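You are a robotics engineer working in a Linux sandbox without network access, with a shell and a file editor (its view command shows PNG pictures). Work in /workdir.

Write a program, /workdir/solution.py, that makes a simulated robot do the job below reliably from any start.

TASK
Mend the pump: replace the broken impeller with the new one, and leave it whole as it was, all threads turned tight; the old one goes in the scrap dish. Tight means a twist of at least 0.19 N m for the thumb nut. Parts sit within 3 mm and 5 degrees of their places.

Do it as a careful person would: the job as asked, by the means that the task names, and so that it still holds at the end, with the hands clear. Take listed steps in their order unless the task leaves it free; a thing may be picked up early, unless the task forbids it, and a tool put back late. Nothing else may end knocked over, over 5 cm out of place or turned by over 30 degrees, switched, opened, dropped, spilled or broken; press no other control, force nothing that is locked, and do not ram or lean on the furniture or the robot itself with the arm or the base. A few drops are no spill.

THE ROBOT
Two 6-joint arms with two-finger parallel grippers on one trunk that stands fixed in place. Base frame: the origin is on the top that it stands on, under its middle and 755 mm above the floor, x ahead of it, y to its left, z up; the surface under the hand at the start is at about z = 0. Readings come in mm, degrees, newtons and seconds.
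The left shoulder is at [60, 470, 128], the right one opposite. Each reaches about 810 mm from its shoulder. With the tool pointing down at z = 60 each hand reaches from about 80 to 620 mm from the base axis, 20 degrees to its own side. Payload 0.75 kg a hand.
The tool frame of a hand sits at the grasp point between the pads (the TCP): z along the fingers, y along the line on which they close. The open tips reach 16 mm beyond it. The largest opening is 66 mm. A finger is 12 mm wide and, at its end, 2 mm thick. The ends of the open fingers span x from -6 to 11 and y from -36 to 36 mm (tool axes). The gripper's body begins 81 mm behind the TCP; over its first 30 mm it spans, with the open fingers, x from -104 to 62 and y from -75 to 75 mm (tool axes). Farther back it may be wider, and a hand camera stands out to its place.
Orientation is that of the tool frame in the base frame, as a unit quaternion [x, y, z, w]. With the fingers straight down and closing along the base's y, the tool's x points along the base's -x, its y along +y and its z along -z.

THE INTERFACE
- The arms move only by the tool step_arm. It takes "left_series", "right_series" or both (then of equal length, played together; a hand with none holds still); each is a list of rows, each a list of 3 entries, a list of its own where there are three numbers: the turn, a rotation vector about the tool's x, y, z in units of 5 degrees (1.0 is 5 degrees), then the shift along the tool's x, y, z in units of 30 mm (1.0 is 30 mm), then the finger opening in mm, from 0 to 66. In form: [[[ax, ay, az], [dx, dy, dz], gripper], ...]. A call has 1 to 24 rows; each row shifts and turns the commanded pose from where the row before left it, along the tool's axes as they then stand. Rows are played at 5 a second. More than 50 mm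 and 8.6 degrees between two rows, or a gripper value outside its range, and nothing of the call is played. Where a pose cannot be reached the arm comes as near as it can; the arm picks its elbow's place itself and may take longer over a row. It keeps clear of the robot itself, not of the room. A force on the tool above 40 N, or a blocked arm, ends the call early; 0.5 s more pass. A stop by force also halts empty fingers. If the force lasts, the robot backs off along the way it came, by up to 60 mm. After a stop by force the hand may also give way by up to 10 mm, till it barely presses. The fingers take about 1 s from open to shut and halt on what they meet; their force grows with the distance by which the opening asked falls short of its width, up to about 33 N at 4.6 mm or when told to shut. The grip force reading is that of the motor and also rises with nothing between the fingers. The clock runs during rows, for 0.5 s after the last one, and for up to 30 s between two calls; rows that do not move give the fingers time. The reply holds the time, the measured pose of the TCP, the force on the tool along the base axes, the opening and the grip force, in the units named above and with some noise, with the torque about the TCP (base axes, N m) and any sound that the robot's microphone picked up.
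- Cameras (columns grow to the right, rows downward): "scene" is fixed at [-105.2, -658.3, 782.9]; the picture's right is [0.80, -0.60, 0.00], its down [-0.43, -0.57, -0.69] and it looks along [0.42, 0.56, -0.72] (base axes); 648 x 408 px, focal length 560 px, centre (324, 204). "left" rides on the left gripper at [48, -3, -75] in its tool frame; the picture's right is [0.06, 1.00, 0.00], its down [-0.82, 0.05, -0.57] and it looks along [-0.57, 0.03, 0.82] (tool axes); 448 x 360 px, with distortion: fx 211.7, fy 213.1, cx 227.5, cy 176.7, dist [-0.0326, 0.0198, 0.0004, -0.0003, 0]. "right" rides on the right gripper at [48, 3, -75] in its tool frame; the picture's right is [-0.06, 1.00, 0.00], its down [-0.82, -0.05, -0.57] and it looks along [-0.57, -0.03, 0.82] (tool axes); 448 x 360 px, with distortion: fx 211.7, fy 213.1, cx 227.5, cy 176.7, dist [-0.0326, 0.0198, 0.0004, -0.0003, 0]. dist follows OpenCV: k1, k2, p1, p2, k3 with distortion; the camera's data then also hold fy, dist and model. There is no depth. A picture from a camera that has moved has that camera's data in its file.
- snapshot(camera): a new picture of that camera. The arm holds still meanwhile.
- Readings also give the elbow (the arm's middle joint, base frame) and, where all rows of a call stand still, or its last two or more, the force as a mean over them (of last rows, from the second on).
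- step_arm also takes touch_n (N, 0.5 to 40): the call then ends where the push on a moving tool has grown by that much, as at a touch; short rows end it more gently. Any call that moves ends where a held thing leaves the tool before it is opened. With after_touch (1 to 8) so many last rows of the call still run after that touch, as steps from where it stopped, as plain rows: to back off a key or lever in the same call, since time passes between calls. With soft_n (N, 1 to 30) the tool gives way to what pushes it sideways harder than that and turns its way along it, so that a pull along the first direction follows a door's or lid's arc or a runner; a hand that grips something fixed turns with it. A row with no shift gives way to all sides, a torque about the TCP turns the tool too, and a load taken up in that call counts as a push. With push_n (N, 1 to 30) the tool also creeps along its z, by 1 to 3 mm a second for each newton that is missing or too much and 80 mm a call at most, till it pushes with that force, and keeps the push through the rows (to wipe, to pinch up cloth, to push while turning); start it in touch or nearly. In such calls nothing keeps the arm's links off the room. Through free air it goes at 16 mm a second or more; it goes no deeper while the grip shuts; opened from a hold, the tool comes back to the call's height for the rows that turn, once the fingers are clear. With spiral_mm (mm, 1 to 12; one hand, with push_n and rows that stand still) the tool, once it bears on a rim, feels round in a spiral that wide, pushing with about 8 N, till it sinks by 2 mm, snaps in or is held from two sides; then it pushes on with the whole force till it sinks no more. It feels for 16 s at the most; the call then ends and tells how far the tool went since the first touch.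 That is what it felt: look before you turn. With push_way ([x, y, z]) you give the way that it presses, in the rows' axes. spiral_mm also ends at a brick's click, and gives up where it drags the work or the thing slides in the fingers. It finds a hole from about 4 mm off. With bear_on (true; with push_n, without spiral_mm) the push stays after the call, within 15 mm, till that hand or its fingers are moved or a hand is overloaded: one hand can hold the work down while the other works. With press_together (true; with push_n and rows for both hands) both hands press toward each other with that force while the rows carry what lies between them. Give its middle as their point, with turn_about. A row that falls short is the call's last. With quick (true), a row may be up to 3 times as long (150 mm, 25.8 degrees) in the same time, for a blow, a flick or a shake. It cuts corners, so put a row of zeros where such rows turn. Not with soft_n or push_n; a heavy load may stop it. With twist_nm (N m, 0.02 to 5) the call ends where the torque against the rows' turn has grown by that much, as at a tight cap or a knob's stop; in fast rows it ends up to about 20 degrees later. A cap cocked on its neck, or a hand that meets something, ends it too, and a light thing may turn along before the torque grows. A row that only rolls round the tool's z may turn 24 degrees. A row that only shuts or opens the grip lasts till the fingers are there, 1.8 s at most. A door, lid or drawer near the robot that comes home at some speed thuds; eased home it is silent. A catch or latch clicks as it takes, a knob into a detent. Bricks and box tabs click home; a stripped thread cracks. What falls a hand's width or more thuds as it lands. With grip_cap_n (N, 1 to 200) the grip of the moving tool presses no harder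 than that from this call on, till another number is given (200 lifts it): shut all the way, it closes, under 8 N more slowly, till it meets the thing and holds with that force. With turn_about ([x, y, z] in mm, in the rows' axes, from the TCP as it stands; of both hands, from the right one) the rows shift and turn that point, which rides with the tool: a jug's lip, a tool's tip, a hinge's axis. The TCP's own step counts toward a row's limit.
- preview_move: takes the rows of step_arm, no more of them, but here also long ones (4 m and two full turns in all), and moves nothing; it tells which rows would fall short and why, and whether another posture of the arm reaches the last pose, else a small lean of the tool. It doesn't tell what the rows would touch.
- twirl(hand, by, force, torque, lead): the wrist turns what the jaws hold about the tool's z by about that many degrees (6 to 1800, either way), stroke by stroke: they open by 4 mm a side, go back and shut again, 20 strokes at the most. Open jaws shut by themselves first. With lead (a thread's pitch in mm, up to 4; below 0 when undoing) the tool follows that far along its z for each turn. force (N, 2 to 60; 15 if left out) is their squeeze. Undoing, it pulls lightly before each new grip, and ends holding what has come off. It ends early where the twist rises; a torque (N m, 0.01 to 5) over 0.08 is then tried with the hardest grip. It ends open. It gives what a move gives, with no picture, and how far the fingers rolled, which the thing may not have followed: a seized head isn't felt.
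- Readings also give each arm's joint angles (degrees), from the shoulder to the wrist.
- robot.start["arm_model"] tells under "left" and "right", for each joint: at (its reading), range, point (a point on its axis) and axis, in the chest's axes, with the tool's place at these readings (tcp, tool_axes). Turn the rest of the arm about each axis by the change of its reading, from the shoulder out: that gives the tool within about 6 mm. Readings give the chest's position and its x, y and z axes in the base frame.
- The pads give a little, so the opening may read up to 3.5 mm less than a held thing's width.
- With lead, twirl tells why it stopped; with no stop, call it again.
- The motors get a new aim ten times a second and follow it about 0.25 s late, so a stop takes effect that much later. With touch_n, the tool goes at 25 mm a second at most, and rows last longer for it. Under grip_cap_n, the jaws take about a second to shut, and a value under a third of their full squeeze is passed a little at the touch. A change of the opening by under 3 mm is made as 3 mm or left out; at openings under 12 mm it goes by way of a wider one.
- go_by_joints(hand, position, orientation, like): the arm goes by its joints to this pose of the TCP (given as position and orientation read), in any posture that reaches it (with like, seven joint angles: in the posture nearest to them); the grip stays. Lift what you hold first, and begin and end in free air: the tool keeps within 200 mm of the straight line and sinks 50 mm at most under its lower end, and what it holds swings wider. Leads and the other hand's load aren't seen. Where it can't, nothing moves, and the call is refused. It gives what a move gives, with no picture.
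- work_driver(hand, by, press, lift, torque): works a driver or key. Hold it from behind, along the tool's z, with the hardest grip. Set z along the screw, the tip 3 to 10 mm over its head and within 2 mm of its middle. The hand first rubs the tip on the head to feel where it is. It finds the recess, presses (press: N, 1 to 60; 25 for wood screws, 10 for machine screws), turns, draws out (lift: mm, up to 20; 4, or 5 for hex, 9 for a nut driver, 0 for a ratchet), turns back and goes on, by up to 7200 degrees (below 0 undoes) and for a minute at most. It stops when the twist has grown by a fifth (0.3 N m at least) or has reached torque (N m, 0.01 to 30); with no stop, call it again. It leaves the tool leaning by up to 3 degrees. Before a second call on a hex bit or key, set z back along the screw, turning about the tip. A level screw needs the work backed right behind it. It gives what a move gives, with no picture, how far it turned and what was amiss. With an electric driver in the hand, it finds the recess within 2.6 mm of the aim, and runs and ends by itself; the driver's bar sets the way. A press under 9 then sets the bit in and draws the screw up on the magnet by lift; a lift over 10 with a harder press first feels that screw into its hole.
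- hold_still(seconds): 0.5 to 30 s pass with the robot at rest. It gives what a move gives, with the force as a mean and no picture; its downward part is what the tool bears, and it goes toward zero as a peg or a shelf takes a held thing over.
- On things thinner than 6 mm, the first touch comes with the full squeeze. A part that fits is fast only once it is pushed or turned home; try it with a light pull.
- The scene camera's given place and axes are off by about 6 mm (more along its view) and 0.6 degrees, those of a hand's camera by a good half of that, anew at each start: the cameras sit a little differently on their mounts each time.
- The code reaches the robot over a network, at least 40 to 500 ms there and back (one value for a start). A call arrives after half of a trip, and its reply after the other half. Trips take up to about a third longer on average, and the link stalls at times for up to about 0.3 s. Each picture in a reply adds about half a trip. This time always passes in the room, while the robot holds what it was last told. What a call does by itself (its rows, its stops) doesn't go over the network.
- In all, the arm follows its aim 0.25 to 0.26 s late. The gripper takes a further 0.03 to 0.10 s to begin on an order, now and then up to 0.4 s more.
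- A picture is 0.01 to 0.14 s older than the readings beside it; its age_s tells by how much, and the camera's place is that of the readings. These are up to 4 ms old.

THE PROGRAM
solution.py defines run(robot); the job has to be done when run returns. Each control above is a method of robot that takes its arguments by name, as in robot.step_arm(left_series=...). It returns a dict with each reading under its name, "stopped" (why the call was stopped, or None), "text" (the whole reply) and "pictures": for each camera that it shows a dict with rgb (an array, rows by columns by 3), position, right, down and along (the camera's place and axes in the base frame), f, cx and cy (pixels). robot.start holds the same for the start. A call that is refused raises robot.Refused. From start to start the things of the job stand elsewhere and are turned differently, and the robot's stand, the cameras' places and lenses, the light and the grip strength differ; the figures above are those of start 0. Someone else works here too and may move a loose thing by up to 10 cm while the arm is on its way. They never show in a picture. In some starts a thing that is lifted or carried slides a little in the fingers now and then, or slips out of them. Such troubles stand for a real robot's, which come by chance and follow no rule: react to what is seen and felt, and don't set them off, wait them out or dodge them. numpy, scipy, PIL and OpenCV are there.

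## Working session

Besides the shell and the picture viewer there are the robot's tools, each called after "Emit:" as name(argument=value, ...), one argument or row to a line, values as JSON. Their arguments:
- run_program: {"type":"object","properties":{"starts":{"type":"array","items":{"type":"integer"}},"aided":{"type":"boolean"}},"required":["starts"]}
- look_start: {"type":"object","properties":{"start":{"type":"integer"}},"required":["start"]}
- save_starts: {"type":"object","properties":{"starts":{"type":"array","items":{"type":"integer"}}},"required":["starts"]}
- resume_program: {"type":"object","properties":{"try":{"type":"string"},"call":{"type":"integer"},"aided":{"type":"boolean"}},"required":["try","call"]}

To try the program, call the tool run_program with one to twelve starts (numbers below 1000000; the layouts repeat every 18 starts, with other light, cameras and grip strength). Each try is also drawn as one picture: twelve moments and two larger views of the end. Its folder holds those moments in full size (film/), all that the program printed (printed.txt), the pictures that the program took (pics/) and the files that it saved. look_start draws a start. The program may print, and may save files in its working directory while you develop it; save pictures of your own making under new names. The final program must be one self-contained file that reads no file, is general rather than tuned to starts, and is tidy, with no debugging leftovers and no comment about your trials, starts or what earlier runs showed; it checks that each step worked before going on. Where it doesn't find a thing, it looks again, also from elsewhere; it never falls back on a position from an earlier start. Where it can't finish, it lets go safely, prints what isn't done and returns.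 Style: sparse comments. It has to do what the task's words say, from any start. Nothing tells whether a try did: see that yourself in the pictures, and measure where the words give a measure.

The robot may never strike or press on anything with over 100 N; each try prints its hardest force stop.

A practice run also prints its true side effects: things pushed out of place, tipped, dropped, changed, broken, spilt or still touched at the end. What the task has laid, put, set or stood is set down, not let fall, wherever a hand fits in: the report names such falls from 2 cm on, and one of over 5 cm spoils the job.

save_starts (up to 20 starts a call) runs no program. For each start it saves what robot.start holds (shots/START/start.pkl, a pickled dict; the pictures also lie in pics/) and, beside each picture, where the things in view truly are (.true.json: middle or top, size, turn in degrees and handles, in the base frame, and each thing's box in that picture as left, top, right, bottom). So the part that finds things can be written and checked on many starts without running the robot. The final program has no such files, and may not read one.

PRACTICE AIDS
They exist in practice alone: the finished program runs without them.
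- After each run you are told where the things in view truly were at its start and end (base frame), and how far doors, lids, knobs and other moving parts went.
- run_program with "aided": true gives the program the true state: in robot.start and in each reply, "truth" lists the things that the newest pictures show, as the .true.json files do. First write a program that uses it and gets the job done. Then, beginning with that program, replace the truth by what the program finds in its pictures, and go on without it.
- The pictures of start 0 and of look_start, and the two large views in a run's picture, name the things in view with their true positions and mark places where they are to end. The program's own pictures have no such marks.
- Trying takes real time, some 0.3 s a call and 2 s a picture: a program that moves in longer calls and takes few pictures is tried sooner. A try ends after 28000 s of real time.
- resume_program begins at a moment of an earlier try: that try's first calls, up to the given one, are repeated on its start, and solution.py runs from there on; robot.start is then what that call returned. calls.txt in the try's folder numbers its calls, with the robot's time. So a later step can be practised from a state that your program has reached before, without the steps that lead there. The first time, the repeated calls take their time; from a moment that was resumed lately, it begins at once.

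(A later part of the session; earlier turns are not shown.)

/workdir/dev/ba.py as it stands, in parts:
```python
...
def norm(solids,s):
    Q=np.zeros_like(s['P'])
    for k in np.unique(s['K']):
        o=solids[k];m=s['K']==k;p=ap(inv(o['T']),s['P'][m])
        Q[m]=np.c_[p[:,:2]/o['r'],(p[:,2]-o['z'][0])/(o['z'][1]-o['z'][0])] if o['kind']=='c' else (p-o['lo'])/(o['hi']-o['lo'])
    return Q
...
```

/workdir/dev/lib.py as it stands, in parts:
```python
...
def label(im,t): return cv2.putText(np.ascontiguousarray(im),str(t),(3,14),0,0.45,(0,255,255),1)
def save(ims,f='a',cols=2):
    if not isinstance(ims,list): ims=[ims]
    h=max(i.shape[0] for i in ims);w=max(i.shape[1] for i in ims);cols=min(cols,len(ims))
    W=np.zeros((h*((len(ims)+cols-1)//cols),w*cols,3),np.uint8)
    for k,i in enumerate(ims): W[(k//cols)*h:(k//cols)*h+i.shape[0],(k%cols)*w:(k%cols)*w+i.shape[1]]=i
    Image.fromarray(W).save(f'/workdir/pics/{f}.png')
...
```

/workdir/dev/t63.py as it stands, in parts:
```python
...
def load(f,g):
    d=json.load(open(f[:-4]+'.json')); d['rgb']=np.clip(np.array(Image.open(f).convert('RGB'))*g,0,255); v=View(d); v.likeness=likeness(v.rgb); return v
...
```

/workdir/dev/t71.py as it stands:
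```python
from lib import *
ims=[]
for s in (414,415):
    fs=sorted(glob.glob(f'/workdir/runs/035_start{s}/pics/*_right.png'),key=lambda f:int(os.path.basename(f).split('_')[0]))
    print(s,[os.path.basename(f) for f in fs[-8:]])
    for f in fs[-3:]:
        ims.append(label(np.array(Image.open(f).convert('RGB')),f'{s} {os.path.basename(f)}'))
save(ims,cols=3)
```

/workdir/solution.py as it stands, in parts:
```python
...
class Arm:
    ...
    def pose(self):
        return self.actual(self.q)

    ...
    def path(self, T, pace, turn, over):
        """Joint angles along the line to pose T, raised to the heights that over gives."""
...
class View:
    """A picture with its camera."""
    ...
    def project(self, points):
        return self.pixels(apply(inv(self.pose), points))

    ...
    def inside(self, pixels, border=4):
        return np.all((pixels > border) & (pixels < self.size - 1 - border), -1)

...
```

View /workdir/pics/a.png

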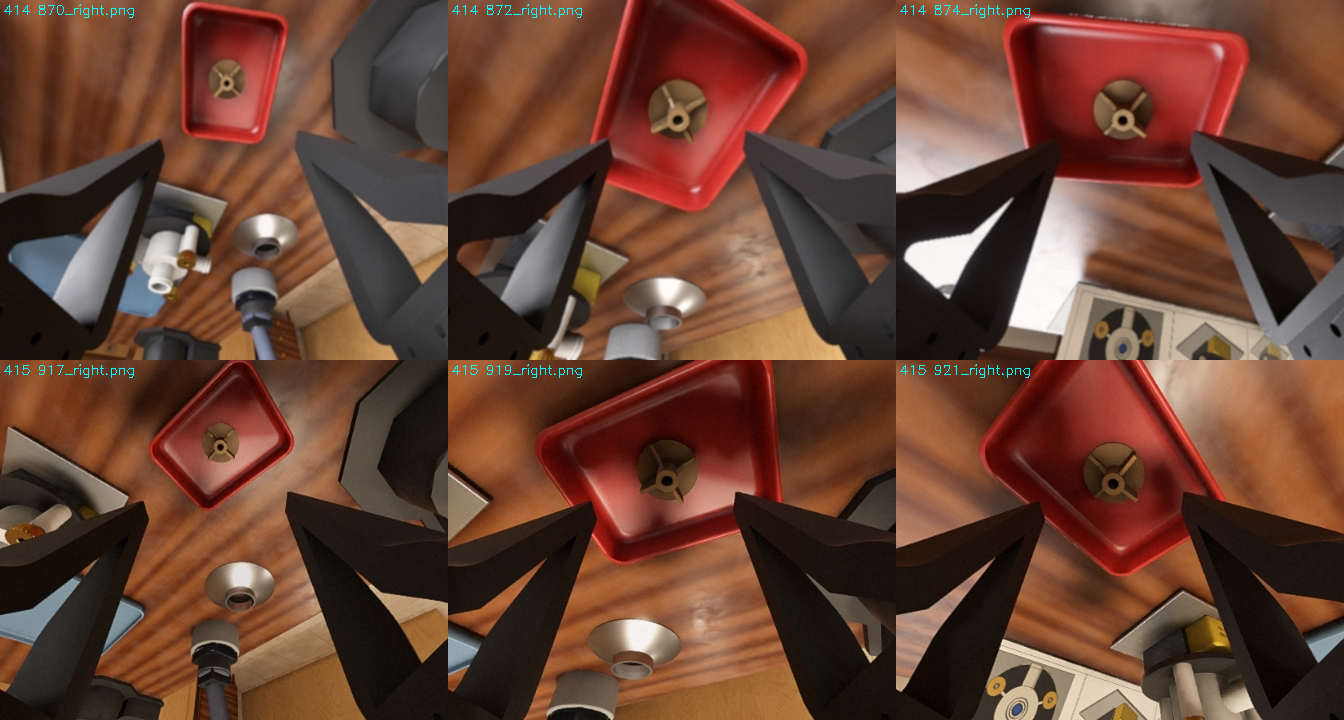

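View /workdir/runs/035_start419/film.png

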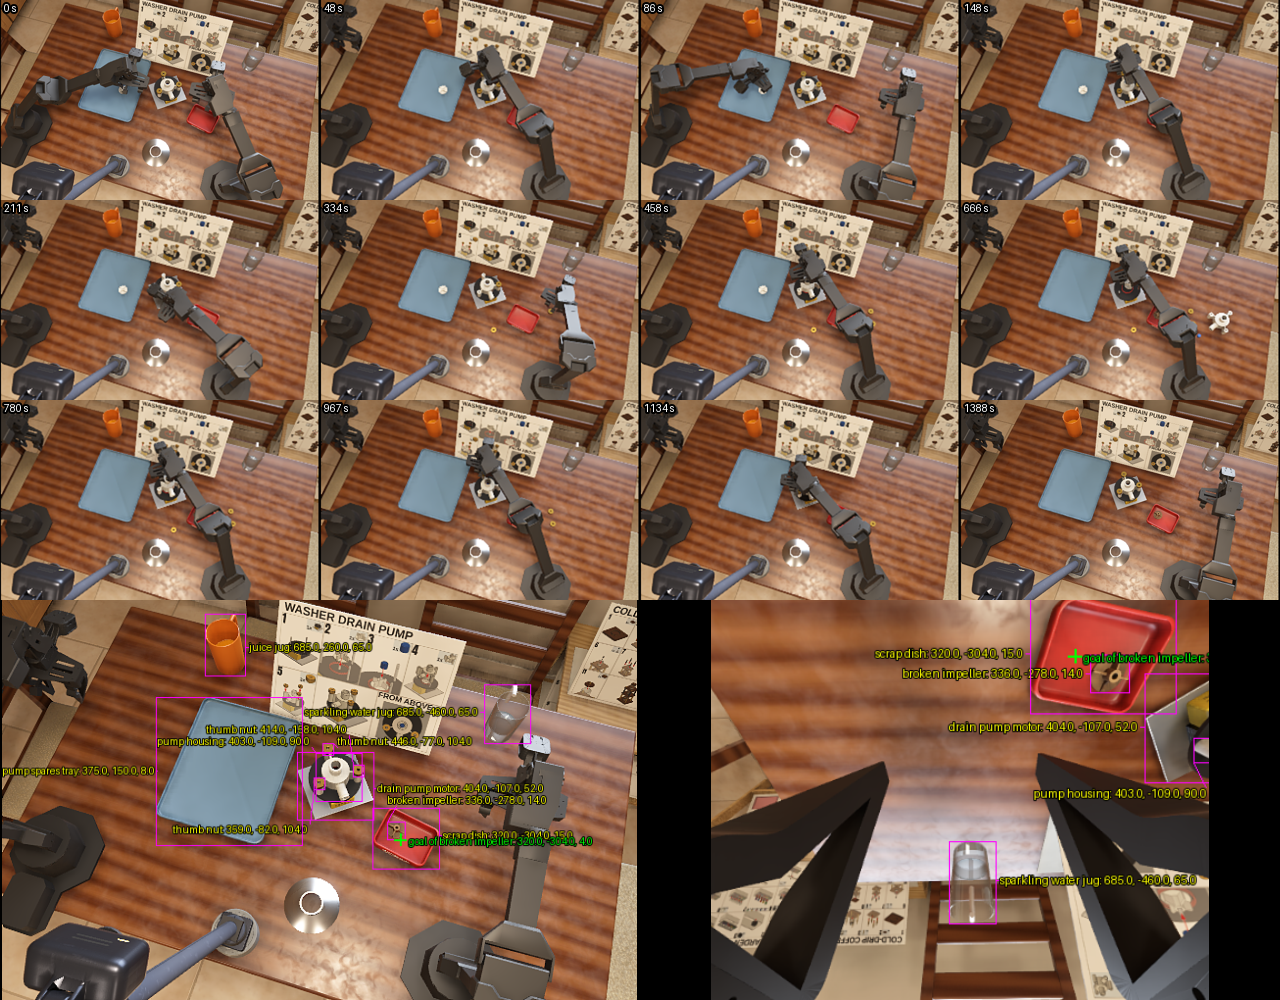

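```bash
cd /workdir/dev && sed -i 's/fs\[-3:\]/fs[-7:-4]/' t71.py && python3 t71.py; grep -n "def scrap" -A48 ../solution.py | head -90; grep -n "def find_dish" -A30 ../solution.py
```

```text
414 ['858_right.png', '860_right.png', '862_right.png', '864_right.png', '866_right.png', '870_right.png', '872_right.png', '874_right.png']
415 ['905_right.png', '907_right.png', '909_right.png', '911_right.png', '913_right.png', '917_right.png', '919_right.png', '921_right.png']
1638:    def scrap_impeller(self):
1639-        hand, place = self.right, self.view_dish()
1640-        if OLD in self.fitted:
1641-            self.grasp_fitted(OLD, hand.swing(self.pump[:3, 3]))
1642-            self.lift_off(OLD, 35, 4)
1643-        self.fetch(hand, OLD)
1644-        self.set_down(hand, place + UP * DISH_Z, hand.swing(place))
1645-        if not self.check_scrap():
1646-            raise Trouble("the broken impeller isn't in the dish")
1647-
1648-    # Putting together
1649-
1650-    def relay_impeller(self):
1651-        """The left hand moves the new impeller to the tray's corner that the right one reaches."""
1652-        hand = self.left
1653-        place = self.tray_place()
1654-        self.rest(self.right)
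1655-        self.fetch(hand, NEW)
1656-        self.set_down(hand, place, self.right.swing(place) + 180)
1657-        self.rest(hand)
1658-
1659-    def engage(self, part, mouth, heading, went_on):
1660-        """Lowers a part onto its pin, which its foot meets at the mouth's height, till it goes on."""
1661-        hand = self.right
1662-        if part in self.fitted:
1663-            self.grasp_fitted(part, heading)
1664-            self.lift_off(part, 25, 4)
1665-            hand.rise(35, pace=4)
1666-        self.fetch(hand, part)
1667-        for offset in OFFSETS:
1668-            self.view_pump(heading, 75 if part is HOUSING else 0)
1669-            askew = abs(hand.held[0, 3]) > 3 or abs(hand.held[2, 3] - part.grip[1]) > 5 or tilt(frame(R=DOWN) @ hand.held) > 5
1670-            if askew and part in NUTS:
1671-                break
1672-            if part.period >= 90:
1673-                turn = bearing(self.pump[:2, 0]) - bearing((DOWN @ hand.held[:3, :3])[:2, 0])
1674-                heading += wrap(turn - heading, part.period)
1675-            T = self.pose_for(hand, self.seat(part)[:3, 3] + UP * (mouth - part.seat[2, 3]) + rz(heading) @ offset, heading)
1676-            self.travel(hand, shifted(T, UP * 15))
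1677-            above = hand.actual(hand.nodded(hand.joints_for(T), -4.0))
1678-            hand.move(above, pace=3)
1679-            hand.settle(above, 0.45)
1680-            hand.dip(T[2, 3] - (4.5 if part in NUTS else 7.5))
1681-            if went_on(T[2, 3]):
1682-                self.fitted.append(part)
1683-                return
1684-            hand.rise(12, pace=3)
1685-        self.park(part)
1686-        raise Trouble(f"the {part.name} doesn't go on")
1207:    def find_dish(self, views):
1208-        """The pose of the largest red patch, with x along its length."""
1209-        red = largest_patch(ndimage.binary_opening(np.any([view.plan(RED, CELLS, 20) > 0.5 for view in views], 0), iterations=2))
1210-        if red.sum() < 200:
1211-            return None
1212-        middle, (length, breadth), yaw = cv2.minAreaRect(CELLS[red][:, :2].astype(np.float32))
1213-        return frame((*middle, 0), rz(yaw + 90 * (breadth > length)))
1214-
1215-    def in_dish(self, pose):
1216-        return self.dish is not None and distance(pose, self.dish) < 70
1217-
1218-    def room(self, hand, part):
1219-        """How much room each cell ahead of the shoulder leaves to the pump, the dish, the other parts and the bare table's edge."""
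1220-        size, reach = max(part.radius, 25), cells_from(frame(hand.shoulder))
1221-        room = [hand.floor[TABLE] - 25 - size, cells_from(self.pump) - 195, reach - 235, 345 - reach, CELLS[..., 0] - 240]
1222-        room += [cells_from(pose) - (62 if HOUSING not in (part, other) else 125)
1223-                 for other, pose in self.lying.items() if other is not part]
1224-        if self.dish is not None:
1225-            room.append(cells_from(self.dish) - 110 - size)
1226-        return np.min(room, 0)
1227-
1228-    def free_place(self, part):
1229-        return roomiest(self.room(self.right, part), self.pump)
1230-
1231-    def tray_place(self):
1232-        room = np.minimum(self.left.floor[TRAY] - 47, cells_from(self.pump) - 150)
1233-        return roomiest(room, frame(self.right.shoulder)) + UP * TRAY_Z
1234-
1235-    def view_pump(self, heading, aside=0.0):
1236-        """Looks at the pump from above, and at the load with it."""
1237-        hand = self.right
```

View /workdir/pics/a.png

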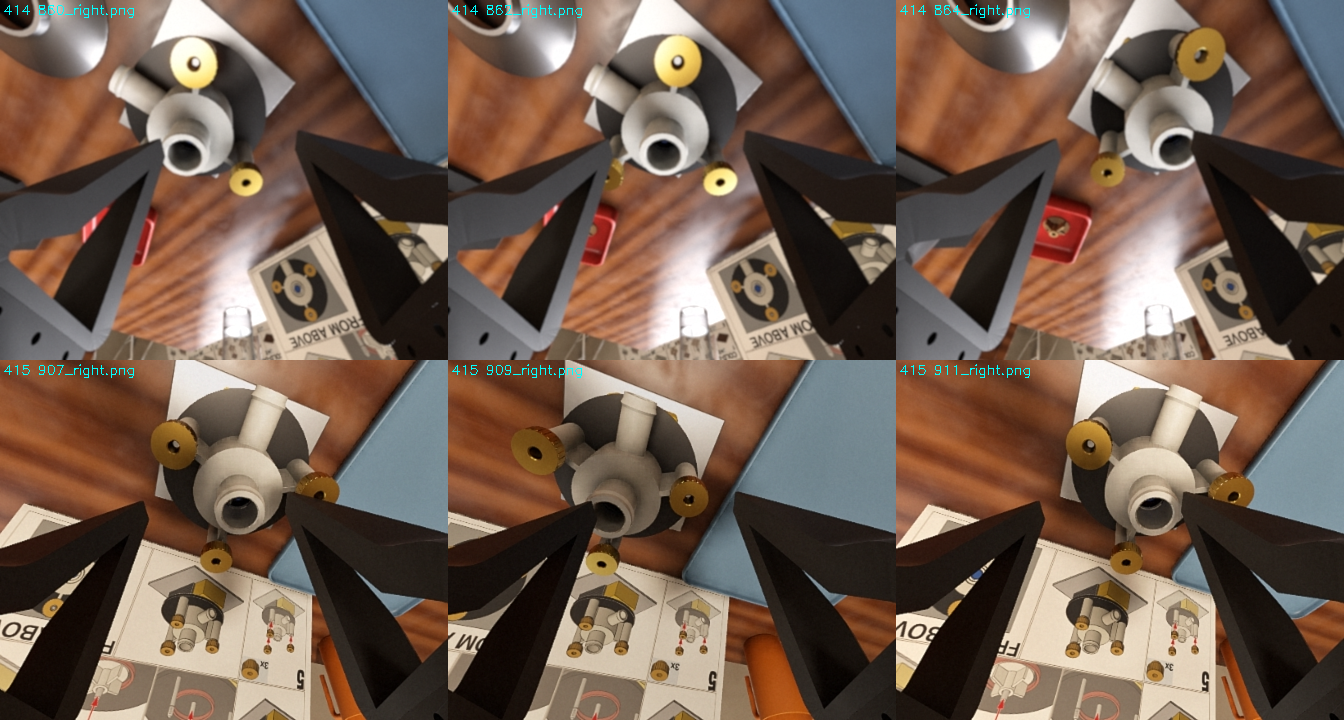

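```bash
cd /workdir/dev && grep -n "def view_dish" -A40 ../solution.py; cat > t72.py <<'E'
from lib import *
import json
s=419
fs=sorted(glob.glob(f'/workdir/runs/035_start{s}/pics/*_right.png'),key=lambda f:int(os.path.basename(f).split('_')[0]))
ims=[]
for f in fs:
    n=int(os.path.basename(f).split('_')[0])
    if not 300<n<480: continue
    d=json.load(open(f[:-4]+'.json')); d['rgb']=np.array(Image.open(f).convert('RGB')); v=View(d)
    u=v.project(np.array([320,-304,10.]))
    if v.inside(u,10) and np.linalg.norm(v.pose[:2,3]-[320,-304])<150:
        print(n,v.pose[:3,3]); ims.append(label(cv2.resize(d['rgb'],None,fx=.7,fy=.7),n))
save(ims[-16:],cols=4)
E
python3 t72.py
```

```text
1618:    def view_dish(self):
1619-        hand = self.right
1620-        hand.opening = 0 if hand.load else 66
1621-        for _ in range(6):
1622-            if self.dish is None:
1623-                self.dish = self.find_dish(self.survey(hand, [(230, 10, SURVEY_Z), (230, 55, SURVEY_Z), (350, 20, SURVEY_Z)]))
1624-                continue
1625-            point, views = self.dish[:3, 3] + UP * 190, []
1626-            for turn in (-90, 90)[::1 if hand.q[5] > 0 else -1]:
1627-                self.travel(hand, self.toward(hand, point, hand.swing(point) + turn))
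1628-                views.append(hand.look())
1629-            before, self.dish = self.dish, self.find_dish(views)
1630-            if self.dish is not None and distance(self.dish, before) < 25:
1631-                return self.dish[:3, 3]
1632-        raise Trouble("the scrap dish can't be found")
1633-
1634-    def check_scrap(self):
1635-        self.view_dish()
1636-        return distance(self.locate(self.right, OLD), self.dish) < 35
1637-
1638-    def scrap_impeller(self):
1639-        hand, place = self.right, self.view_dish()
1640-        if OLD in self.fitted:
1641-            self.grasp_fitted(OLD, hand.swing(self.pump[:3, 3]))
1642-            self.lift_off(OLD, 35, 4)
1643-        self.fetch(hand, OLD)
1644-        self.set_down(hand, place + UP * DISH_Z, hand.swing(place))
1645-        if not self.check_scrap():
1646-            raise Trouble("the broken impeller isn't in the dish")
1647-
1648-    # Putting together
1649-
1650-    def relay_impeller(self):
1651-        """The left hand moves the new impeller to the tray's corner that the right one reaches."""
1652-        hand = self.left
1653-        place = self.tray_place()
1654-        self.rest(self.right)
1655-        self.fetch(hand, NEW)
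1656-        self.set_down(hand, place, self.right.swing(place) + 180)
1657-        self.rest(hand)
1658-
397 [ 304.8 -264.2  267.4]
401 [ 344.9 -352.2  262.3]
414 [ 282.5 -325.9  148.9]
423 [ 302.1 -265.3  266.8]
426 [ 344.  -350.4  261.8]
428 [ 357.  -344.4  151.7]
430 [ 280.9 -326.4  154.6]
```

View /workdir/pics/a.png

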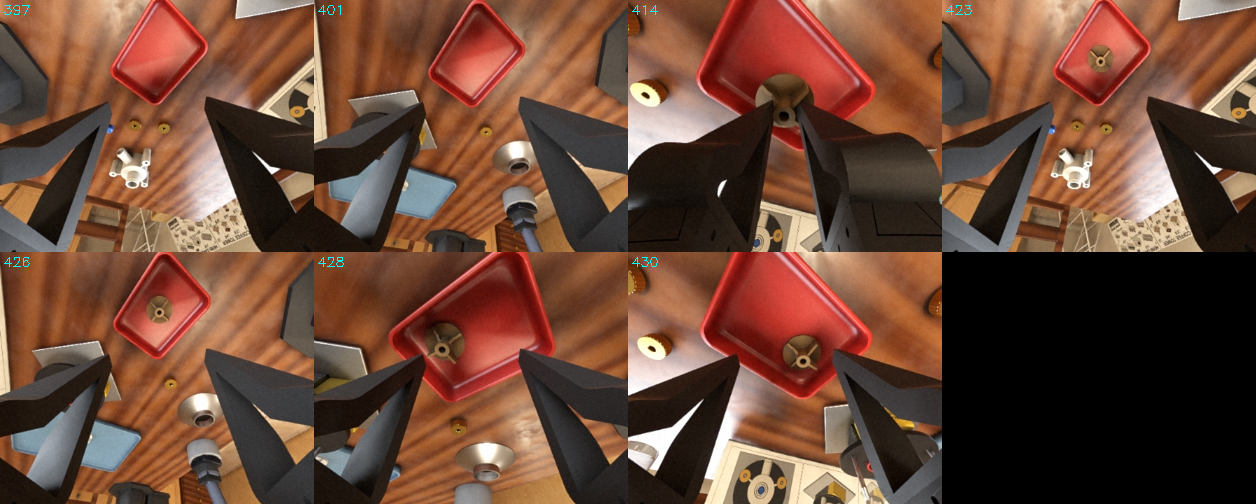

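```bash
cd /workdir && cmp solution.py runs/035_start422/solution.py && echo "same as run"; grep -nE "^(import|from) " solution.py; echo "-- file access / aids / debug:"; grep -nE "\bopen\(|pickle|imread|imwrite|\.save\(|truth|np\.load|debug|TODO" solution.py; echo "-- prints:"; grep -n "print(" solution.py; echo "-- words about trials:"; grep -niE "(#|\"\"\").*\b(trial|earlier run|start [0-9]|tuned|practice)\b" solution.py; echo "-- tail:"; tail -75 solution.py
```

```text
same as run
3:from contextlib import suppress
4:from copy import copy
5:from dataclasses import dataclass
6:from functools import cache, cached_property, partial
7:from itertools import chain, combinations, product
9:import cv2
10:import numpy as np
11:from scipy import ndimage
12:from scipy.optimize import differential_evolution, least_squares
13:from scipy.spatial.transform import Rotation
-- file access / aids / debug:
-- prints:
1789:        print(f"A thumb nut is tight at {twist:.2f} N m.")
1843:            print(f"Trouble: {trouble}")
1855:    print("Not done: " + "; ".join(name for name, _ in left) if left else "The pump is mended.")
-- words about trials:
-- tail:
            idle.append(hand.twist)
            height = max(height - turn, 0.0)
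            self.regrip(nut, -BACK, height)
        friction = np.clip(np.median(idle or [0.05]), 0.02, 0.2)
        twist = self.tighten(nut, friction + TIGHT) - friction
        self.let_go_on_pump(34)
        if twist <= TIGHT - 0.05 or not self.is_home(nut, 1.4):
            raise Trouble("the thumb nut isn't tight")
        print(f"A thumb nut is tight at {twist:.2f} N m.")

    def tighten(self, nut, goal):
        """Turns on in small steps till the wrist's twist stays at or near the goal; returns the twist that was read twice."""
        hand = self.right
        if hand.q[5] > 110:
            self.regrip(nut, -90, 0.0)
        twists = np.zeros(1)
        while len(twists) < 24 and twists[-2:].min() < goal and (twists > goal - 0.05).sum() < 5:
            hand.roll(hand.aim[5] + (2.5 if twists[-1] < goal - 0.05 else 1.0))
            twists = np.append(twists, hand.twist)
        return np.sort(twists)[-2]

    # Ending

    def check_all(self):
        hand = self.right
        hand.opening = 66
        for nut in NUTS:
            if nut not in self.fitted or not self.is_home(nut, 1.6):
                self.fit_nut(nut)
        if OLD not in self.lying or not self.check_scrap():
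            self.scrap_impeller()

    def recover(self):
        """Brings the hands into free air, and notes where a lost part was last."""
        for hand in (self.right, self.left):
            if hand.lost and hand.lost not in self.fitted and distance(hand.pose, self.seat(hand.lost)) < 8:
                self.fitted.append(hand.lost)
            elif hand.lost and hand.lost not in self.fitted:
                self.lying[hand.lost] = flat(hand.pose @ hand.held)
            hand.lost = None
            if hand is self.left and self.holding:
                self.free_pump()
            elif hand.position[2] < PUMP_VIEW_Z - 10:
                hand.relax()
                if hand.load is None or hand.load in self.fitted:
                    hand.release(np.clip(hand.width + 8, 34, 66))
                hand.rise(45, pace=5)

    def withdraw(self):
        for hand in (self.right, self.left):
            if hand.load:
                self.lay(hand)
            self.rest(hand)


def attempt(job, step, tries):
    """Runs a step till it works; says whether it did."""
    for _ in range(tries):
        try:
            step()
            return True
        except Exception as trouble:
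            print(f"Trouble: {trouble}")
        with suppress(Exception):
            job.recover()
    return False


def run(robot):
    job = Job(robot)
    left = job.steps()
    while left and attempt(job, left[0][1], 5):
        left.pop(0)
    attempt(job, job.withdraw, 3)
    print("Not done: " + "; ".join(name for name, _ in left) if left else "The pump is mended.")
```

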